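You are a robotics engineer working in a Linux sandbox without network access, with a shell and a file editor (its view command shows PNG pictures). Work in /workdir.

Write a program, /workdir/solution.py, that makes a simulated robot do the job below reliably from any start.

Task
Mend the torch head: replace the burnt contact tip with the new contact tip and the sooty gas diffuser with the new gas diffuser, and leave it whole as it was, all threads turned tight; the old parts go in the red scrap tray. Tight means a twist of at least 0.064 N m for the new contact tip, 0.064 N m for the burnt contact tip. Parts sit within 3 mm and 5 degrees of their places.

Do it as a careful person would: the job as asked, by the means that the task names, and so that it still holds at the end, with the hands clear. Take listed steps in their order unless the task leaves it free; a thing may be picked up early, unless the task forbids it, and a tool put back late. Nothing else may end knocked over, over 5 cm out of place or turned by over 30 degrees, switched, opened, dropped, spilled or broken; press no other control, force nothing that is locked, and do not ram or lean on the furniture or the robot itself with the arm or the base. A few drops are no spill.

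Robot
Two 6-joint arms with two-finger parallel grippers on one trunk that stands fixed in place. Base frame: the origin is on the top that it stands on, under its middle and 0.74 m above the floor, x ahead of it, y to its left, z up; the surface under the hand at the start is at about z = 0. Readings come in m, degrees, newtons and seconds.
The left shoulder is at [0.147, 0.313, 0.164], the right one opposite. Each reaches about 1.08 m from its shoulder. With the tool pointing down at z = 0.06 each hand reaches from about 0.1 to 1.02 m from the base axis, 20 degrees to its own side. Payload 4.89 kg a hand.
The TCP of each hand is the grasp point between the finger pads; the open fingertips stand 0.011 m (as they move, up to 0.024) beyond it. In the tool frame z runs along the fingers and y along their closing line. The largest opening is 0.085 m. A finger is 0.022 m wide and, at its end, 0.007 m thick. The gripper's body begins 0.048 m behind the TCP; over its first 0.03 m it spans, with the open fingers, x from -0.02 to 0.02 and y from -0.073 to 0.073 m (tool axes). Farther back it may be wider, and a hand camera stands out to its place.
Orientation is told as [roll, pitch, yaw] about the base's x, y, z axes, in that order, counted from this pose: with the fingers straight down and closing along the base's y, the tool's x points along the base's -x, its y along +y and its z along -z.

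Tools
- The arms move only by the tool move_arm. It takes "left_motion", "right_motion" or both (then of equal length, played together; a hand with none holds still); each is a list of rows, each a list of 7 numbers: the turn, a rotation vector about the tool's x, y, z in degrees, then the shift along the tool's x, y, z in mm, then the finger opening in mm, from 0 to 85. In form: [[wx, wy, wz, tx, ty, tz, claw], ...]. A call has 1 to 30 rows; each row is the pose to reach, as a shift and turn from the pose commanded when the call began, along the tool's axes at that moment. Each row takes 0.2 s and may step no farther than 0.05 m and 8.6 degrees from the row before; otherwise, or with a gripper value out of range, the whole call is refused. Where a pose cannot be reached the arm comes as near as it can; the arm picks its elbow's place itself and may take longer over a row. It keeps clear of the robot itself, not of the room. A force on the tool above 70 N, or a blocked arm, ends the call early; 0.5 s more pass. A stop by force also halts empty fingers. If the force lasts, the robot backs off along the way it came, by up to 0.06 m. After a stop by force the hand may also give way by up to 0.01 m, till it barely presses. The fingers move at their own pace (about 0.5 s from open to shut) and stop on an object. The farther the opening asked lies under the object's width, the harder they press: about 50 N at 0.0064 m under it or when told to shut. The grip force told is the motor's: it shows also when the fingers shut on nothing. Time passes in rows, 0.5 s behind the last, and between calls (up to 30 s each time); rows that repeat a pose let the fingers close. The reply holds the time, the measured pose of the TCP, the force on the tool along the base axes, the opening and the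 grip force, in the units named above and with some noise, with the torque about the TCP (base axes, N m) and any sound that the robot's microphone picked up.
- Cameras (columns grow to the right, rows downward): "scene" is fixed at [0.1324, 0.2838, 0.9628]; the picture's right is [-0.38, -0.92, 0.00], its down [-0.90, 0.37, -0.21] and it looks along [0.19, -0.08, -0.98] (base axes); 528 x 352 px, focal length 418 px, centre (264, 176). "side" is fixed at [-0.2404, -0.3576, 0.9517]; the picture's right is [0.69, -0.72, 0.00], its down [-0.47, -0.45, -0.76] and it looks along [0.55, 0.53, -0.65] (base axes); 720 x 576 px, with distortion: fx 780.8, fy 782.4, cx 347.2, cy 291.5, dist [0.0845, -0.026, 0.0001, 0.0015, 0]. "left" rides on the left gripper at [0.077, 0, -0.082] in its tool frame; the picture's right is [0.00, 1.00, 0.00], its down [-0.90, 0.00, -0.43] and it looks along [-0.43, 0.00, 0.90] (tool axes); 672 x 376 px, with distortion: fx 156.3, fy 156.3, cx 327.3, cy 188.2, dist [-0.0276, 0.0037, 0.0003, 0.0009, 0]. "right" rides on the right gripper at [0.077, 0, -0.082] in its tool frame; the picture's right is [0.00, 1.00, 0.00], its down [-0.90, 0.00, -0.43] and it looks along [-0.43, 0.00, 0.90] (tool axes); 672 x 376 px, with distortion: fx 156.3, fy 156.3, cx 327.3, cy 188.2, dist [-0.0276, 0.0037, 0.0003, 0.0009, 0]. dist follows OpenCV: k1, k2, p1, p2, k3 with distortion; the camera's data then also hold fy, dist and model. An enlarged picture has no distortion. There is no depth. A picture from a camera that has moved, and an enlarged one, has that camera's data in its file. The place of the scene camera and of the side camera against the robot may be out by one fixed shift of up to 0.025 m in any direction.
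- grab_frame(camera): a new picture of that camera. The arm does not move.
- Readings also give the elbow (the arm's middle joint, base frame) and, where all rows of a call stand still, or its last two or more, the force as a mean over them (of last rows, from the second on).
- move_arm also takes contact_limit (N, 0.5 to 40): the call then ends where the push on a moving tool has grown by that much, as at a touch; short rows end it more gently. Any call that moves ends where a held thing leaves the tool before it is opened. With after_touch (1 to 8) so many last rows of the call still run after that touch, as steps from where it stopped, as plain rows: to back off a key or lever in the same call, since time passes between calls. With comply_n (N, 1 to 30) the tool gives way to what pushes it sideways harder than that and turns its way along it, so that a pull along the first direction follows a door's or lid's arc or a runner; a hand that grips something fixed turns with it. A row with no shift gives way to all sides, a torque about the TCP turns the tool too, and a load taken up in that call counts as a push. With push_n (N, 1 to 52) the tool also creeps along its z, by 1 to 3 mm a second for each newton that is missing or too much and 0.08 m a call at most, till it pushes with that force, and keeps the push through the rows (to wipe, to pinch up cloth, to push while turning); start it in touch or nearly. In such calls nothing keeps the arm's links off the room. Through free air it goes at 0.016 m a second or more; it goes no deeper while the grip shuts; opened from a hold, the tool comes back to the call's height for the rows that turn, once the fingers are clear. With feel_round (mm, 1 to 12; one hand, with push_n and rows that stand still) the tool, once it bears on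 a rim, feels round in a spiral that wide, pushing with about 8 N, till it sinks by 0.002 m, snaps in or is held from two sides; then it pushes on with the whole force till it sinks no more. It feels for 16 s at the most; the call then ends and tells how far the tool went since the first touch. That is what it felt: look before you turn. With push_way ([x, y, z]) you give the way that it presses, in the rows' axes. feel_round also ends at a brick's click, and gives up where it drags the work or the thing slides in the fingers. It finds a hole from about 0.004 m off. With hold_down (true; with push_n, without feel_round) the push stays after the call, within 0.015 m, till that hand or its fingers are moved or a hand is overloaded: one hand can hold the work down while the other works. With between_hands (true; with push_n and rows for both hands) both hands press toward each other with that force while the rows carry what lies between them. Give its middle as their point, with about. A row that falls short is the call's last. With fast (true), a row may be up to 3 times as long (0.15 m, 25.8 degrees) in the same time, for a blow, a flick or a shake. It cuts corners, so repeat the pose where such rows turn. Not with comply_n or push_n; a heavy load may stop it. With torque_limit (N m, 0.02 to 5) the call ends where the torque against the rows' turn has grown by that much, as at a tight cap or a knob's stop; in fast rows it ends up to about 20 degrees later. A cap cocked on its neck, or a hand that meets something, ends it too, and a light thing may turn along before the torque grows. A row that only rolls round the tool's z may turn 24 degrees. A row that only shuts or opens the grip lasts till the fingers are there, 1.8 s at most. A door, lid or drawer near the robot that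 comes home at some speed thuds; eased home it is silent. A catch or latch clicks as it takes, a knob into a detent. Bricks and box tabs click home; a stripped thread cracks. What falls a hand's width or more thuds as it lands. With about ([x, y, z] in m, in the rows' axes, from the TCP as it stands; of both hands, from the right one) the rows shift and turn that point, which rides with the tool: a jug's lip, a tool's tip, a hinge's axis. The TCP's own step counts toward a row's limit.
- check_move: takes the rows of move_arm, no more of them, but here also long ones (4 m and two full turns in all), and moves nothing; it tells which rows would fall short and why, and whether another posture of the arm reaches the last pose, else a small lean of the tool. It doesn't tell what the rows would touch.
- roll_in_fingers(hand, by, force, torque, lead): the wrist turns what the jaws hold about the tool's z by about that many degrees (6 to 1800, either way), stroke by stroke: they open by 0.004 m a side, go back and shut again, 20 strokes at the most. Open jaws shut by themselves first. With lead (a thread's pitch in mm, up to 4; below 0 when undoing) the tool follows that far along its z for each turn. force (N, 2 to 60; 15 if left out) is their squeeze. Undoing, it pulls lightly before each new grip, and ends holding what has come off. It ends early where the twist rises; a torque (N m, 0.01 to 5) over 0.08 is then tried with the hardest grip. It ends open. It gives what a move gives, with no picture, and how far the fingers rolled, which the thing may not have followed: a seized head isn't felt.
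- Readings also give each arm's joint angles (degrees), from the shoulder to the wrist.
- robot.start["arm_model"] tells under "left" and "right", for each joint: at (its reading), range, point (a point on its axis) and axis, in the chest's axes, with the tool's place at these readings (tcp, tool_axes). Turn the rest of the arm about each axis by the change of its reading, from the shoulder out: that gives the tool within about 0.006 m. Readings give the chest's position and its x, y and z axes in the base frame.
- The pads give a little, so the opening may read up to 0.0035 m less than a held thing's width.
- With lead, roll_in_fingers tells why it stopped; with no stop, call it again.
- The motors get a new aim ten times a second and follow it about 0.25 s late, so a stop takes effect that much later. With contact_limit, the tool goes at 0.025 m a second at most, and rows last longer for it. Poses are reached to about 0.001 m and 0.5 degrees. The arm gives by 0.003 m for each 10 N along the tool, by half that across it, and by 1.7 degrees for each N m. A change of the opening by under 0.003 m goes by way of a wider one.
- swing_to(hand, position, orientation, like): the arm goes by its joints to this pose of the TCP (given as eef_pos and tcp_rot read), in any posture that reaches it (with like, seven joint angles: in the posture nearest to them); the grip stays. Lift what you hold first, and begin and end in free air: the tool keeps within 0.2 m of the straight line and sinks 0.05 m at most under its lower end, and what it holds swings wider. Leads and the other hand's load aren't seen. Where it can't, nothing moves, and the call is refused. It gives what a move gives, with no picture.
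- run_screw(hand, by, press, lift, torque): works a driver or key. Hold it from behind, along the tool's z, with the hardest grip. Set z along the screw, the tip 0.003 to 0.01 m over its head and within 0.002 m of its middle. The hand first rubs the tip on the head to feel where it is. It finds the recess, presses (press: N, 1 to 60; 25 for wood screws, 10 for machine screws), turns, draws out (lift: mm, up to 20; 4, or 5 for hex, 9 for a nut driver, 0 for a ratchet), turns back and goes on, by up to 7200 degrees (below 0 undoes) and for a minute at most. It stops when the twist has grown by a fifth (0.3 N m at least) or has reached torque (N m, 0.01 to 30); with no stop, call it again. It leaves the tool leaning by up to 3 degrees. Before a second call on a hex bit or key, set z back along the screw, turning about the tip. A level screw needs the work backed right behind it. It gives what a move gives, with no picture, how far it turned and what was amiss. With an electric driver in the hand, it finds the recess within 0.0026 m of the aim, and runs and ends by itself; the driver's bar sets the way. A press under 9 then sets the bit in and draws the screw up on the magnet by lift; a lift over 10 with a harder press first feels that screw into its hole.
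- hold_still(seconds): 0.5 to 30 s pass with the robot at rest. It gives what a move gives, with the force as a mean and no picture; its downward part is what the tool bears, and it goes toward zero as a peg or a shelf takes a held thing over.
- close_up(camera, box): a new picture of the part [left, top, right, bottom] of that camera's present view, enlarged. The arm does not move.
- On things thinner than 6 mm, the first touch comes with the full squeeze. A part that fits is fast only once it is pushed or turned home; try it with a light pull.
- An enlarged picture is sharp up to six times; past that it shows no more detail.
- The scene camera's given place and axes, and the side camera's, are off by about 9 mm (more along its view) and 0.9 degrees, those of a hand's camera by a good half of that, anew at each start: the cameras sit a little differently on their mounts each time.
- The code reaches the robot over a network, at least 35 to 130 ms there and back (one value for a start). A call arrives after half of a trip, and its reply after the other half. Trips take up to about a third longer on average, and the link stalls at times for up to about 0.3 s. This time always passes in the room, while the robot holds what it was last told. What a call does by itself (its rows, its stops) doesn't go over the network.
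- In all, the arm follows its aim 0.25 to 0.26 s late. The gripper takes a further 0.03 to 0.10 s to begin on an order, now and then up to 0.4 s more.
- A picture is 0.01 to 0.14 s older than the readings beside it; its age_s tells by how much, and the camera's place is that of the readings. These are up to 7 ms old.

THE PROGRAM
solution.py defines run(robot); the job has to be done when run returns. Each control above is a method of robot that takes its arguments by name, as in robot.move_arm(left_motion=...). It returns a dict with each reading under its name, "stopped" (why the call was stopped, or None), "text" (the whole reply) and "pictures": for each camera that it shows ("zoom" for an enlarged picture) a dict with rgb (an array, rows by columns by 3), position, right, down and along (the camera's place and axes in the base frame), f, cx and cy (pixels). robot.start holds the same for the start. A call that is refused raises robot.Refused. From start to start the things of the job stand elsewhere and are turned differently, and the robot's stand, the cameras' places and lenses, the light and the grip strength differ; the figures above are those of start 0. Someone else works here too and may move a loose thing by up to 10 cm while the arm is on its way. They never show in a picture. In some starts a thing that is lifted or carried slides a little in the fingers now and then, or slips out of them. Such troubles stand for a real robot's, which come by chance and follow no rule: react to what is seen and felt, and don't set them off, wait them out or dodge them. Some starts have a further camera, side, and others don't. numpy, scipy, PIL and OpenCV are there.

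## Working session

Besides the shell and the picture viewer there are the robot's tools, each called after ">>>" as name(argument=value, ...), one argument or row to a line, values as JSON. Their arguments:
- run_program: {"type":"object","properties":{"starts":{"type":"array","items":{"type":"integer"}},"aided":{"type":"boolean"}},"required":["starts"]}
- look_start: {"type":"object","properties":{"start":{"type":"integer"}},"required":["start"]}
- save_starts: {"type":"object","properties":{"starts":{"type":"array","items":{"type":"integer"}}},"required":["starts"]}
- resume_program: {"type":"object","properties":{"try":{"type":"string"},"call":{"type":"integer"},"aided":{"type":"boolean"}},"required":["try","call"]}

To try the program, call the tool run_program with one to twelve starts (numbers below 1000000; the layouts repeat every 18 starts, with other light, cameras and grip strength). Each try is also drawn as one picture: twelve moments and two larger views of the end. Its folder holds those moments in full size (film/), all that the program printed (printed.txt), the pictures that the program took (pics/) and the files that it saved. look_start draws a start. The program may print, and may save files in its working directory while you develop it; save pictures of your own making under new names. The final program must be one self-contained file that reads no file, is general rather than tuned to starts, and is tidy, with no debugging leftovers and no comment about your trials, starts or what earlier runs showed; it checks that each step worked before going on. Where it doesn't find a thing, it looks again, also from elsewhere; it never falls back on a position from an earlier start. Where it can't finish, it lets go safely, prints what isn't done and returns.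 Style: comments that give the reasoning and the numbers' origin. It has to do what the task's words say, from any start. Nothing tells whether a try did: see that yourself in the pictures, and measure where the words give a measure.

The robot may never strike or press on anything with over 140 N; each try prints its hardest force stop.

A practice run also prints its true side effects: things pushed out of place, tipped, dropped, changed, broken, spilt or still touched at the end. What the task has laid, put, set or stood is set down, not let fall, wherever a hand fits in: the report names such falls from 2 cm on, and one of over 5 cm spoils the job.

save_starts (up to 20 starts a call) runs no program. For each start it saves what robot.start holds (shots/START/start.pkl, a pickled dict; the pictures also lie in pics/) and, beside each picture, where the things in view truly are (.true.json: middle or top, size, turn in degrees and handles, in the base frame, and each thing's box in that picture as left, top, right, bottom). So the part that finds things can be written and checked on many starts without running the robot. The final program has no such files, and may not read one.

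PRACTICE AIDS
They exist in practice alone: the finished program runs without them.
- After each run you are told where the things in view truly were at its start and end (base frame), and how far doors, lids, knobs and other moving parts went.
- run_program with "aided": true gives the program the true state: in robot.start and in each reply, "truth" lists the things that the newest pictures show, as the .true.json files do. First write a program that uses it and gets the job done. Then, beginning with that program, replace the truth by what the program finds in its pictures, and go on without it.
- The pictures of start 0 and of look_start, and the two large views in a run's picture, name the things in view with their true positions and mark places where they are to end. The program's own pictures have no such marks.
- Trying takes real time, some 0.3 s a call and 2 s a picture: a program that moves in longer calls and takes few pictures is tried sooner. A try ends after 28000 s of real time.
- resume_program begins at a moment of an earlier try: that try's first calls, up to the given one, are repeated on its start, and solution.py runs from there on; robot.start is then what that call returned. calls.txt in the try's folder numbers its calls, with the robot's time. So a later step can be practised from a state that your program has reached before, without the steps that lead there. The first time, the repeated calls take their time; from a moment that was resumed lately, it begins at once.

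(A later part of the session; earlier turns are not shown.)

```bash
cd /workdir && ls -la . dev dev/src runs | head -100
```

```text
.:
total 40
drwxr-xr-x  7 agent agent 4096 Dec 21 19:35 .
drwxr-xr-x 22 root  root  4096 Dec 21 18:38 ..
drwxr-xr-x  3 agent agent 4096 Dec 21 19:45 dev
drwxr-xr-x  2 agent agent 4096 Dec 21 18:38 pics
drwxr-xr-x 28 agent agent 4096 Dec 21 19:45 runs
drwxr-xr-x 20 agent agent 4096 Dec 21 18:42 shots
-rw-r--r--  1 agent agent 7635 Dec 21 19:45 solution.py
drwxr-xr-x  3 agent agent 4096 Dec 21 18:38 start0

dev:
total 88
drwxr-xr-x 3 agent agent 4096 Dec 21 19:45 .
drwxr-xr-x 7 agent agent 4096 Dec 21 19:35 ..
-rw-r--r-- 1 agent agent 2558 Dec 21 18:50 base.py
-rw-r--r-- 1 agent agent 3614 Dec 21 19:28 base2.py
-rw-r--r-- 1 agent agent 4027 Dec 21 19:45 base3.py
-rw-r--r-- 1 agent agent  617 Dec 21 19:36 data.py
-rw-r--r-- 1 agent agent  926 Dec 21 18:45 e1.py
-rw-r--r-- 1 agent agent 3428 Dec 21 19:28 e10.py
-rw-r--r-- 1 agent agent 3608 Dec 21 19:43 e11.py
-rw-r--r-- 1 agent agent  892 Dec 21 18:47 e2.py
-rw-r--r-- 1 agent agent 1333 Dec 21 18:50 e3.py
-rw-r--r-- 1 agent agent 1208 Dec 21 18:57 e4.py
-rw-r--r-- 1 agent agent 1019 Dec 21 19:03 e5.py
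-rw-r--r-- 1 agent agent 1743 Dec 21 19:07 e6.py
-rw-r--r-- 1 agent agent  807 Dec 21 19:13 e7.py
-rw-r--r-- 1 agent agent  626 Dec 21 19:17 e8.py
-rw-r--r-- 1 agent agent 1244 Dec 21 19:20 e9.py
drwxr-xr-x 2 agent agent 4096 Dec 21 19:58 src
-rw-r--r-- 1 agent agent 1399 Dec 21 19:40 v0.py
-rw-r--r-- 1 agent agent 4639 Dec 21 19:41 v1.py
-rw-r--r-- 1 agent agent 2533 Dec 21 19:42 v2.py

dev/src:
total 36
drwxr-xr-x 2 agent agent  4096 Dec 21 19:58 .
drwxr-xr-x 3 agent agent  4096 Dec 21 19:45 ..
-rw-r--r-- 1 agent agent  9469 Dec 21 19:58 a_head.py
-rw-r--r-- 1 agent agent 14963 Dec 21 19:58 b_vision.py

runs:
total 112
drwxr-xr-x 28 agent agent 4096 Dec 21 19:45 .
drwxr-xr-x  7 agent agent 4096 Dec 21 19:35 ..
drwxr-xr-x  4 agent agent 4096 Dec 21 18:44 002_start0
drwxr-xr-x  4 agent agent 4096 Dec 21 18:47 003_start0
drwxr-xr-x  4 agent agent 4096 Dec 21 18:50 004_start0
drwxr-xr-x  4 agent agent 4096 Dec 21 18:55 005_start0
drwxr-xr-x  4 agent agent 4096 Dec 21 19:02 006_start0
drwxr-xr-x  4 agent agent 4096 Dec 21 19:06 007_start0
drwxr-xr-x  4 agent agent 4096 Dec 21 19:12 008_start0
drwxr-xr-x  4 agent agent 4096 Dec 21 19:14 009_start0
drwxr-xr-x  4 agent agent 4096 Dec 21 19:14 009_start1
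drwxr-xr-x  4 agent agent 4096 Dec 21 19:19 010_start0
drwxr-xr-x  4 agent agent 4096 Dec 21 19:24 011_start0
drwxr-xr-x  4 agent agent 4096 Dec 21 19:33 012_start0
drwxr-xr-x  4 agent agent 4096 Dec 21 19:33 012_start1
drwxr-xr-x  4 agent agent 4096 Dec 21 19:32 012_start10
drwxr-xr-x  4 agent agent 4096 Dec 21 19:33 012_start13
drwxr-xr-x  4 agent agent 4096 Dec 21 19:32 012_start16
drwxr-xr-x  4 agent agent 4096 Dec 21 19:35 012_start2
drwxr-xr-x  4 agent agent 4096 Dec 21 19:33 012_start5
drwxr-xr-x  4 agent agent 4096 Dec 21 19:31 012_start7
drwxr-xr-x  4 agent agent 4096 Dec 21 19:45 013_start2
drwxr-xr-x  4 agent agent 4096 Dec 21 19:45 013_start3
drwxr-xr-x  4 agent agent 4096 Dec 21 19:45 013_start4
drwxr-xr-x  4 agent agent 4096 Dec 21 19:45 013_start5
drwxr-xr-x  4 agent agent 4096 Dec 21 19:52 014_start2
drwxr-xr-x  4 agent agent 4096 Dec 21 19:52 014_start3
drwxr-xr-x  4 agent agent 4096 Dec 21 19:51 014_start5
```

```bash
cd /workdir && cat dev/src/a_head.py
```

```text
"""Mend the torch head: change the contact tip and the gas diffuser.

The leaflet gives the order. Nozzle off (it pulls off), diffuser off, burnt tip
unscrewed; then the new tip screwed in, the new diffuser slid over it and the
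nozzle clicked on. The right hand does all of it and sees with its own camera,
whose mount it first measures on the torch.

Units: mm, degrees, N and N m; base frame, with the table top at z = 0.
A hand pose is (x, y, z, yaw, tilt). The fingers always close along a level
line, and a positive tilt about that line raises the camera's side.
"""
from collections import namedtuple

import cv2
import numpy as np
from scipy.optimize import least_squares
from scipy.spatial.transform import Rotation

UP = np.array([0.0, 0.0, 1.0])

# The torch and its mount, as measured in enlarged pictures.
PLATE_TOP = 8.0
LABEL_SIZE = (30.4, 76.4)   # the white label on the plate
LABEL_TO_AXIS = 28.0        # from the label's middle to the torch's axis
HOLDER_TOP = 145.0          # the mouth of the threaded tip holder
THREAD_START = 143.0        # a tip drops this far into the mouth before it bites
PITCH = 1.5

# The task asks for 0.064 N m. About twice that is well clear of the torque
# reading's noise (0.02 N m) and is still only finger tight.
TIGHT = 0.125

# The gripper. Nearly shut, its fingertips stand 23 mm beyond the TCP.
PAD_END, PAD_START, PAD_HALF_WIDTH = 23.0, -14.0, 11.0
MAX_OPENING = 85.0
SQUEEZE = 10.0              # aiming this far under a part's width gives the full grip
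TILT_RANGE = (-38.0, 62.0)  # beyond these the camera or the palm nears the table
YAW_RANGE = (-120.0, 200.0)  # what the right wrist turns through over this table

# Colours as tones (log R/G, log G/B, log G) against the label's white, which
# takes out the light's strength and cast. Each comes with its spread.
Colour = namedtuple('Colour', 'tone spread')
TABLE = Colour((0.12, 0.24, -0.43), (0.035, 0.06, 0.22))
TRAY_RED = Colour((0.65, 0.02, -1.05), (0.14, 0.10, 0.50))
WOOD = Colour((0.195, 0.24, -0.62), (0.025, 0.05, 0.20))
PAPER = Colour((0.0, 0.0, 0.0), (0.05, 0.07, 0.25))
COPPER = Colour((0.41, 0.33, -0.60), (0.08, 0.07, 0.45))
STEEL = Colour((0.03, 0.03, -0.25), (0.045, 0.06, 0.30))
CERAMIC = Colour((0.01, 0.01, -0.03), (0.05, 0.06, 0.28))
SOOT = Colour((0.14, 0.10, -0.90), (0.045, 0.05, 0.22))
BURNT = Colour((0.12, 0.0, -1.33), (0.06, 0.06, 0.22))

# Where a part is: the middle of its foot and its axis, from foot to top.
Pose = namedtuple('Pose', 'foot axis')
# A solid to keep clear of: a box (its axes in columns) padded by a radius.
Box = namedtuple('Box', 'centre axes half pad')


class Setback(Exception):
    """A step did not work; it can be tried again after a new look."""


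def unit(v):
    return v / np.maximum(np.linalg.norm(v, axis=-1, keepdims=True), 1e-9)


def heading(yaw):
    return np.array([np.cos(np.radians(yaw)), np.sin(np.radians(yaw)), 0.0])


def yaw_of(direction):
    return np.degrees(np.arctan2(direction[1], direction[0]))


def turned(yaw):
    return np.column_stack([heading(yaw), heading(yaw + 90), UP])


def tool_axes(yaw, tilt, roll=0.0):
    """The tool's axes in columns; at zero angles the fingers point down."""
    return Rotation.from_euler('xyz', [roll, tilt, yaw], degrees=True).as_matrix() * [-1, 1, -1]


def frame_along(axis):
    """Some axes, in columns, whose z is the given one."""
    side = unit(np.cross(axis, UP if abs(axis[2]) < 0.9 else heading(90)))
    return np.column_stack([side, np.cross(axis, side), axis])


def lattice(xs, ys, zs=(0.0,)):
    return np.stack(np.meshgrid(xs, ys, zs, indexing='ij'), -1).reshape(-1, 3).astype(float)


def spread(reach, step):
    """Values from -reach to reach that include zero."""
    return step * np.arange(-int(reach / step), int(reach / step) + 1)


def circle(radius, z, count):
    """Points on a level circle round the z axis, and its tangents there."""
    out = np.array([heading(360 * (k + 0.5) / count) for k in range(count)])
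    return radius * out + z * UP, np.cross(UP, out)


def level_box(centre, half, yaw=0.0, pad=0.0):
    return Box(np.array(centre, float), turned(yaw), np.array(half, float), pad)


def corners(box):
    return box.centre + (lattice((-1, 1), (-1, 1), (-1, 1)) * (box.half + box.pad)) @ box.axes.T


def distance(box, points):
    """From the box's surface to each point; below zero inside."""
    out = abs((points - box.centre) @ box.axes) - box.half
    return np.linalg.norm(np.maximum(out, 0), axis=-1) + np.minimum(out.max(-1), 0) - box.pad


def covers(box, points, margin=0.0):
    """Whether points lie over a level box, seen from above."""
    return (abs((points - box.centre) @ box.axes)[..., :2] < box.half[:2] + margin).all(-1)


class Shape:
    """A turned part, given by (height, radius) pairs from its foot up."""

    def __init__(self, outside, bore, rims, barrel, grip, seat):
        self.outside, self.bore = np.array(outside, float), np.array(bore, float)
        self.rims = rims        # the circles that show as edges
        self.barrel = barrel    # the heights between which it has its full width
        self.grip = grip        # the TCP's height over the foot in a straight grip
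        self.seat = seat        # the foot's height on the torch when home
        self.length = self.outside[-1, 0]
        self.radius = self.outside[:, 1].max()
        self.gap = self.radius / 5  # spacing of model points and of search steps

    def centre(self, pose):
        return pose.foot + pose.axis * self.length / 2

    def box(self, pose):
        return Box(self.centre(pose), frame_along(pose.axis),
                   np.array([0, 0, self.length / 2]), self.radius)

    def resting(self, centre, axis, floor):
        """The pose in which it stands or lies on a floor under that centre."""
        height = self.length / 2 if abs(axis[2]) > 0.5 else self.radius
        return Pose(np.array([*centre[:2], floor + height]) - axis * self.length / 2, axis)

    def hidden(self, points, eye):
        """Which of its own points the part hides from an eye in its own frame."""
        steps = np.linspace(0.3, np.sqrt(self.length + self.radius), 40) ** 2
        rays = points[:, None] + steps[:, None] * unit(eye - points)[:, None]
        z, r, skin = rays[..., 2], np.hypot(rays[..., 0], rays[..., 1]), 0.12
        return ((z > skin) & (z < self.length - skin) & (r < np.interp(z, *self.outside.T) - skin)
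                & (r > np.interp(z, *self.bore.T) + skin)).any(1)

    def outline(self, pose, eye):
        """The edges that an eye sees: points and tangents in the part's own frame."""
        eye = (eye - pose.foot) @ frame_along(pose.axis)
        edges = [circle(r, z, int(2 * np.pi * r / self.gap)) for z, r in self.rims]
        for (z0, r0), (z1, r1) in zip(self.outside[:-1], self.outside[1:]):
            count = int((z1 - z0) / self.gap)
            if count == 0:
                continue
            # A cone shows two straight edges, where the line of sight grazes it.
            cosine = (r0 + (r1 - r0) / (z1 - z0) * (eye[2] - z0)) / (np.hypot(*eye[:2]) + 1e-6)
            for sign in (1, -1) if abs(cosine) < 1 else ():
                out = heading(yaw_of(eye) + sign * np.degrees(np.arccos(cosine)))
                low, high = r0 * out + z0 * UP, r1 * out + z1 * UP
                share = (np.arange(count)[:, None] + 0.5) / count
                edges.append((low + share * (high - low), np.tile(unit(high - low), (count, 1))))
        points, tangents = (np.vstack(column) for column in zip(*edges))
        seen = ~self.hidden(points, eye)
        return points[seen], tangents[seen]

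    def face(self, pose, eye):
        """Points, in its own frame, that face the eye. Only these show the part's
        own colour: at a glancing angle the metal mirrors the table."""
        eye = (eye - pose.foot) @ frame_along(pose.axis)
        patches = []
        for end, sign in ((0, -1), (-1, 1)):
            radius = (self.outside[end, 1] + max(self.bore[end, 1], 0)) / 2
            patches.append((circle(radius, self.outside[end, 0], 16)[0], np.tile(sign * UP, (16, 1))))
        for z in np.linspace(0.1, 0.9, 6) * self.length:
            points, tangents = circle(np.interp(z, *self.outside.T), z, 16)
            patches.append((points, np.cross(tangents, UP)))
        points, normals = (np.vstack(column) for column in zip(*patches))
        facing = (normals * unit(eye - points)).sum(1)
        return points[facing > 0.85 * facing.max()]


# Sizes as measured in enlarged pictures. The grips leave the fingertips 7 mm or
# more over the foot, clear of the table and of the torch's shoulders.
NOZZLE = Shape(outside=[(0, 13.5), (56, 13.5), (76, 9.8)], bore=[(0, 11), (56, 11), (76, 7.85)],
               rims=[(0, 13.5), (0, 11), (76, 9.8), (76, 7.85)], barrel=(0, 56), grip=45, seat=105)
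DIFFUSER = Shape(outside=[(0, 10), (28, 10)], bore=[(0, 7), (28, 7)],
                 rims=[(0, 10), (0, 7), (28, 10), (28, 7)], barrel=(0, 28), grip=30, seat=127)
TIP = Shape(outside=[(0, 4), (8, 4), (8.01, 6), (30, 6), (40, 3.5)], bore=[(0, -1), (40, -1)],
            rims=[(0, 4), (8, 6), (40, 3.5)], barrel=(8, 30), grip=36, seat=137)


class Part:
    def __init__(self, name, shape, colour):
        self.name, self.shape, self.colour = name, shape, colour
        self.pose = None    # where it was last seen or put, while not in the hand
        self.near = None    # where to begin looking when that is not known
```

```bash
cd /workdir && cat dev/src/b_vision.py
```

```text
# ---------------------------------------------------------------- seeing


def sample(image, pixels):
    """The image's values at any array of pixel positions."""
    flat = pixels.reshape(-1, 2).astype(np.float32)
    count = len(flat)
    rows = np.vstack([flat, np.zeros((-count % 1024, 2), np.float32)]).reshape(-1, 1024, 2)
    values = cv2.remap(image, rows, None, cv2.INTER_LINEAR, borderMode=cv2.BORDER_REPLICATE)
    return values.reshape(-1, *image.shape[2:])[:count].reshape(pixels.shape[:-1] + image.shape[2:])


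class View:
    """An enlarged, and so undistorted, picture of the hand camera.

    Its place is worked out from the TCP reading and the camera's mount. What is
    seen and where the hand goes then share one frame, whatever its own error.
    """

    def __init__(self, picture, tcp, axes, mount, white=None):
        self.rgb = np.ascontiguousarray(picture['rgb'], np.float32)
        self.smooth = cv2.GaussianBlur(self.rgb, (0, 0), 0.8)
        self.focal, self.middle = picture['f'], np.array([picture['cx'], picture['cy']])
        self.tcp, self.tool, self.white = tcp, axes, white
        self.set_mount(mount)

    def set_mount(self, mount):
        place, axes = mount
        self.eye, self.axes = self.tcp + self.tool @ place, axes @ self.tool.T

    def project(self, points):
        seen = (points - self.eye) @ self.axes.T
        return self.middle + self.focal * seen[..., :2] / np.maximum(seen[..., 2:], 1.0)

    def on_level(self, pixels, z):
        """Where the rays through these pixels meet the height z."""
        flat = (np.asarray(pixels, float) - self.middle) / self.focal
        rays = np.concatenate([flat, np.ones_like(flat[..., :1])], -1) @ self.axes
        return self.eye + rays * (z - self.eye[2]) / np.minimum(rays[..., 2:], -0.01)

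    def shows(self, pixels, margin=2):
        size = np.array(self.rgb.shape[1::-1])
        return ((pixels > margin) & (pixels < size - 1 - margin)).all(-1)

    def scale(self, point):
        """Pixels a millimetre at that point."""
        return self.focal / ((point - self.eye) @ self.axes[2])

    def likeness(self, colour):
        """For each pixel, 1 where it has that colour and 0 where it is far from it."""
        light = np.log((self.smooth + 4) / (self.white + 4))    # 4 calms the grain in the dark
        red, green, blue = light.transpose(2, 0, 1)
        off = (np.dstack([red - green, green - blue, green]) - colour.tone) / colour.spread
        return np.exp(-0.5 * (off ** 2).sum(2)).astype(np.float32)

    def edge_field(self, blur):
        """For each pixel the direction of its edge as (cos, sin) of twice the angle,
        so that dark-to-light and light-to-dark count alike. Its length levels off
        at 1, so that one strong edge cannot outvote many faint ones."""
        image = cv2.GaussianBlur(self.rgb, (0, 0), blur)
        dx, dy = cv2.Sobel(image, -1, 1, 0) * blur / 8, cv2.Sobel(image, -1, 0, 1) * blur / 8
        xx, yy, xy = (dx * dx).sum(2), (dy * dy).sum(2), (dx * dy).sum(2)
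        field = np.dstack([xx - yy, 2 * xy]) / (xx + yy + 4.0 ** 2)[..., None]
        field[[0, -1]] = field[:, [0, -1]] = 0
        return field

    def across(self, points, tangents):
        """The pixels of edge points and the edges' normals in the picture."""
        pixels = self.project(points)
        along = unit(self.project(points + 0.1 * tangents) - pixels)
        return pixels, along[:, ::-1] * [-1, 1]

    def agreement(self, field, points, tangents, shifts):
        """How well the picture's edges run along a model's, for each shift of it (1 at best)."""
        nx, ny = self.across(points, tangents)[1].T
        wanted = np.column_stack([nx * nx - ny * ny, 2 * nx * ny])
        return (sample(field, self.project(points + shifts[:, None])) * wanted).sum(-1).mean(-1)

    def nearest_edges(self, pixels, normals, reach):
        """How far along each normal the picture has an edge, and how sure that is."""
        steps = spread(reach + 1, 0.5)
        lines = pixels[:, None] + steps[:, None] * normals[:, None]
        beside = (normals[:, ::-1] * [1.5, -1.5])[:, None]
        colours = sum(sample(self.smooth, lines + k * beside) for k in (-1, 0, 1)) / 3
        slope, steps = np.linalg.norm(colours[:, 2:] - colours[:, :-2], axis=-1), steps[2:-2]
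        before, at, after = slope[:, :-2], slope[:, 1:-1], slope[:, 2:]
        peaks = (at >= before) & (at > after)
        best = (peaks * np.sqrt(at) * np.exp(-(steps / reach) ** 2)).argmax(1)
        before, at, after = (v[np.arange(len(best)), best] for v in (before, at, after))
        between = np.clip((before - after) / np.minimum(before - 2 * at + after, -1e-6), -1, 1) / 4
        return steps[best] + between, at ** 2 / (at ** 2 + 5.0 ** 2) * peaks.any(1) * self.shows(pixels)

    def fit(self, model, start, leeway, reaches=(5, 3, 2, 2)):
        """Moves a model's edges onto the picture's, to a fraction of a pixel.

        model(values) gives points and tangents; leeway says how far each value
        may be off. Returns the values and the share of points that met an edge.
        """
        values, stiffness = np.array(start, float), np.diag(1 / np.square(leeway, dtype=float))
        for reach in reaches:
            pixels, normals = self.across(*model(values))
            offsets, sure = self.nearest_edges(pixels, normals, reach)
            rates = np.column_stack([
                ((self.project(model(values + 0.01 * nudge)[0]) - pixels) * normals).sum(1) / 0.01
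                for nudge in np.eye(len(values))])
            step = np.zeros(len(values))
            for width in reach * np.array([1, 0.5, 0.25, 0.25, 0.25]):  # strays count less and less
                weights = sure / (1 + ((rates @ step - offsets) / width) ** 2)
                step = np.linalg.solve(rates.T @ (rates * weights[:, None]) + stiffness,
                                       rates.T @ (weights * offsets) + stiffness @ (start - values))
            values += step
        return values, (sure * (abs(rates @ step - offsets) < 1.2)).mean()

    def from_above(self, image, z, centre, half):
        """An image of this view laid out on the level z, a pixel a millimetre,
        and the points that its pixels stand for."""
        xs, ys = centre[0] + spread(half[0], 1), centre[1] + spread(half[1], 1)
        points = lattice(xs, ys, [z]).reshape(len(xs), len(ys), 3)
        pixels = self.project(points)
        return sample(image, pixels) * self.shows(pixels), points


def patches(mask):
    """The outlines of a mask's patches, the largest first."""
    found = cv2.findContours(mask.astype(np.uint8), cv2.RETR_LIST, cv2.CHAIN_APPROX_NONE)[0]
    return sorted(found, key=cv2.contourArea, reverse=True)


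def rectangle_round(outline, points):
    """(x, y, yaw, short side, long side) round a patch in a view from above.
    The yaw runs along the short side, away from the robot."""
    (column, row), (first, second), angle = cv2.minAreaRect(outline)
    yaw = 90 - angle if first < second else -angle
    return np.array([*(points[0, 0, :2] + [row, column]), (yaw + 90) % 180 - 90,
                     min(first, second) + 1, max(first, second) + 1])


def find_labels(view, centre, half):
    """Bright rectangles of the label's size. The white is not known yet, so they
    are cut out at several levels round the table's brightness."""
    grey, points = view.from_above(view.rgb.mean(2), PLATE_TOP, centre, half)
    labels = []
    for level in np.array([1.1, 0.95, 0.8]) * np.median(view.rgb.mean(2)):
        for outline in patches(grey > level):
            label = rectangle_round(outline, points)
            filled = cv2.contourArea(outline) > 0.75 * label[3] * label[4]
            if filled and (abs(label[3:] / LABEL_SIZE - 1) < [0.2, 0.12]).all():
                labels.append(label)
    return sorted(labels, key=lambda label: np.hypot(*(label[:2] - centre[:2])))


def label_corners(label):
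    signs = np.array([[1, 1, 0], [-1, 1, 0], [-1, -1, 0], [1, -1, 0]])
    return [*label[:2], PLATE_TOP] + (signs * [*label[3:] / 2, 0]) @ turned(label[2]).T


def label_edges(label):
    ends = label_corners(label)
    sides = np.roll(ends, -1, 0) - ends
    points = ends + np.linspace(0.08, 0.92, 25)[:, None, None] * sides
    return points.reshape(-1, 3), np.tile(unit(sides), (25, 1))


def rim_edges(top):
    """The two circles of the nozzle's upper rim round the point top."""
    points, tangents = zip(*(circle(radius, 0, 50) for _, radius in NOZZLE.rims[2:]))
    return top + np.vstack(points), np.vstack(tangents)


def calibrate(views, mount, label):
    """Finds the camera's true mount, the label and the top of the nozzle together.

    The given mount is off by some 5 mm, ten times what the diffuser's fit
    allows. With the hand turned to several yaws over the torch, only the true
    mount makes the label's corners and the nozzle's rim fall on the same points.
    """
    def mounted(error):
        return mount[0] + error[:3], Rotation.from_rotvec(error[3:], degrees=True).as_matrix() @ mount[1]

    def misses(values):
        marks = np.vstack([label_corners(values[6:11]), values[11:]])
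        for view in views:
            view.set_mount(mounted(values[:6]))
        off = np.array([view.project(marks) for view in views]) - seen
        # Marks are good to 0.2 pixels; the mount's leeway is that of the robot's data.
        return np.r_[off.ravel() / 0.2, values[:3] / 5, values[3:6] / 0.6, (values[13] - height) / 0.3]

    height = NOZZLE.seat + NOZZLE.length
    top = np.array([*label[:2], height]) + LABEL_TO_AXIS * heading(label[2])
    values = np.r_[np.zeros(6), label, top]
    for reach in (22, 2):   # the second round looks with the mount of the first
        seen = []
        for view in views:
            view.set_mount(mounted(values[:6]))
            labels = find_labels(view, values[6:8], (70, 70))
            if not labels:
                raise Setback('the label on the plate is not in view')
            shifts = lattice(spread(reach, 0.6), spread(reach, 0.6))
            votes = view.agreement(view.edge_field(1.5), *rim_edges(values[11:]), shifts)
            rim, met = view.fit(rim_edges, values[11:] + shifts[votes.argmax()], (20, 20, 5), (3, 2, 2))
            if met < 0.5:
                raise Setback('the rim of the nozzle is not in view')
            found = view.fit(label_edges, labels[0], (20,) * 5)[0]
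            seen.append(view.project(np.vstack([label_corners(found), rim])))
        values = least_squares(misses, values).x
    if np.sqrt(np.mean(misses(values) ** 2)) > 4:
        raise Setback('the views of the torch do not agree')
    return mounted(values[:6]), values[6:11], values[11:]


def find_flat(view, colour, size):
    """A flat box of that colour and size (short side, long side, height), or None."""
    below = view.on_level(np.array(view.rgb.shape[1::-1]) / 2, 0)
    like, points = view.from_above(view.likeness(colour), size[2], below, (260, 480))
    mask = cv2.morphologyEx((like > 0.35).astype(np.uint8), cv2.MORPH_OPEN, np.ones((3, 3), np.uint8))
    for outline in patches(mask)[:5]:
        x, y, yaw, short, long = rectangle_round(outline, points)
        # The walls that face the camera make the patch somewhat larger than the top.
        if -0.15 < short / size[0] - 1 < 0.3 and -0.15 < long / size[1] - 1 < 0.3:
            def rim(values):
                edges, tangents = label_edges(np.r_[values, size[:2]])
                return edges + (size[2] - PLATE_TOP) * UP, tangents
            shifts = lattice(spread(12, 1), spread(12, 1))
            field = view.edge_field(1.2)
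            votes = [view.agreement(field, *rim([x, y, yaw + turn]), shifts) for turn in spread(8, 2)]
            turn, shift = np.unravel_index(np.argmax(votes), np.shape(votes))
            if np.max(votes) > 0.45:
                return level_box([x, y, size[2] / 2] + shifts[shift], np.array(size) / 2,
                                 yaw + spread(8, 2)[turn])
    return None


def find_leaflet(view, torch):
    """A point on the leaflet's front edge and the yaw that leads away behind it, or None."""
    like, points = view.from_above(view.likeness(PAPER), 0, torch + [110, 0, 0], (130, 350))
    mask = cv2.morphologyEx((like > 0.3).astype(np.uint8), cv2.MORPH_CLOSE, np.ones((5, 5), np.uint8))
    sheets = [outline for outline in patches(mask) if cv2.contourArea(outline) > 3000]
    if not sheets:
        return None
    hull = cv2.convexHull(np.vstack(sheets))[:, 0]
    hull = points[hull[:, 1], hull[:, 0]]
    sides = np.roll(hull, -1, 0) - hull
    inward = unit(np.cross(UP, sides))
    inward *= np.sign(((hull.mean(0) - hull) * inward).sum(1))[:, None]
    front = np.argmax(np.linalg.norm(sides, axis=1) * (inward[:, 0] > 0.7))
    return hull[front] + sides[front] / 2, yaw_of(inward[front])


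def placed(shape, pose, eye):
    """The part's visible edges in the base frame, as points and tangents."""
    points, tangents = shape.outline(pose, eye)
    return pose.foot + points @ frame_along(pose.axis).T, tangents @ frame_along(pose.axis).T


def best_match(view, part, trials, posed, leeway, colour_weight=0.5):
    """Searches the picture for a part by its outline and its colour.

    posed(values) is a pose; the first values shift it and the last turns it.
    trials lists (values, other values that only shift it, their handicaps).
    The best few are fitted finely. Returns (pose, share of its edges that were
    met, likeness of its colour).
    """
    shape = part.shape
    scale = view.scale(posed(trials[0][0]).foot)
    field, like = view.edge_field(max(1.0, 0.4 * shape.gap * scale)), view.likeness(part.colour)

    def colour(pose, shifts):
        face = pose.foot + shape.face(pose, view.eye) @ frame_along(pose.axis).T
        return sample(like, view.project(face + shifts[:, None])).mean(-1)

    rough = []
    for values, shifts, others, handicaps in trials:
        pose = posed(values)
        votes = view.agreement(field, *placed(shape, pose, view.eye), shifts)
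        votes += colour_weight * colour(pose, shifts) - handicaps
        k = votes.argmax()
        rough.append((votes[k], others[k], handicaps[k]))

    results = []
    for _, start, handicap in sorted(rough, key=lambda trial: -trial[0])[:5]:
        first = posed(start)
        points, tangents = placed(shape, first, view.eye)

        def model(values):
            pose = posed(values)
            swing = Rotation.from_rotvec(np.cross(first.axis, pose.axis)).as_matrix()
            return pose.foot + (points - first.foot) @ swing.T, tangents @ swing.T
        values, met = view.fit(model, start, leeway, (max(3, 0.8 * shape.gap * scale), 3, 2, 2))
        likeness = colour(posed(values), np.zeros((1, 3)))[0]
        results.append((met + colour_weight * likeness - handicap, posed(values), met, likeness))
    return max(results, key=lambda result: result[0])[1:]
```

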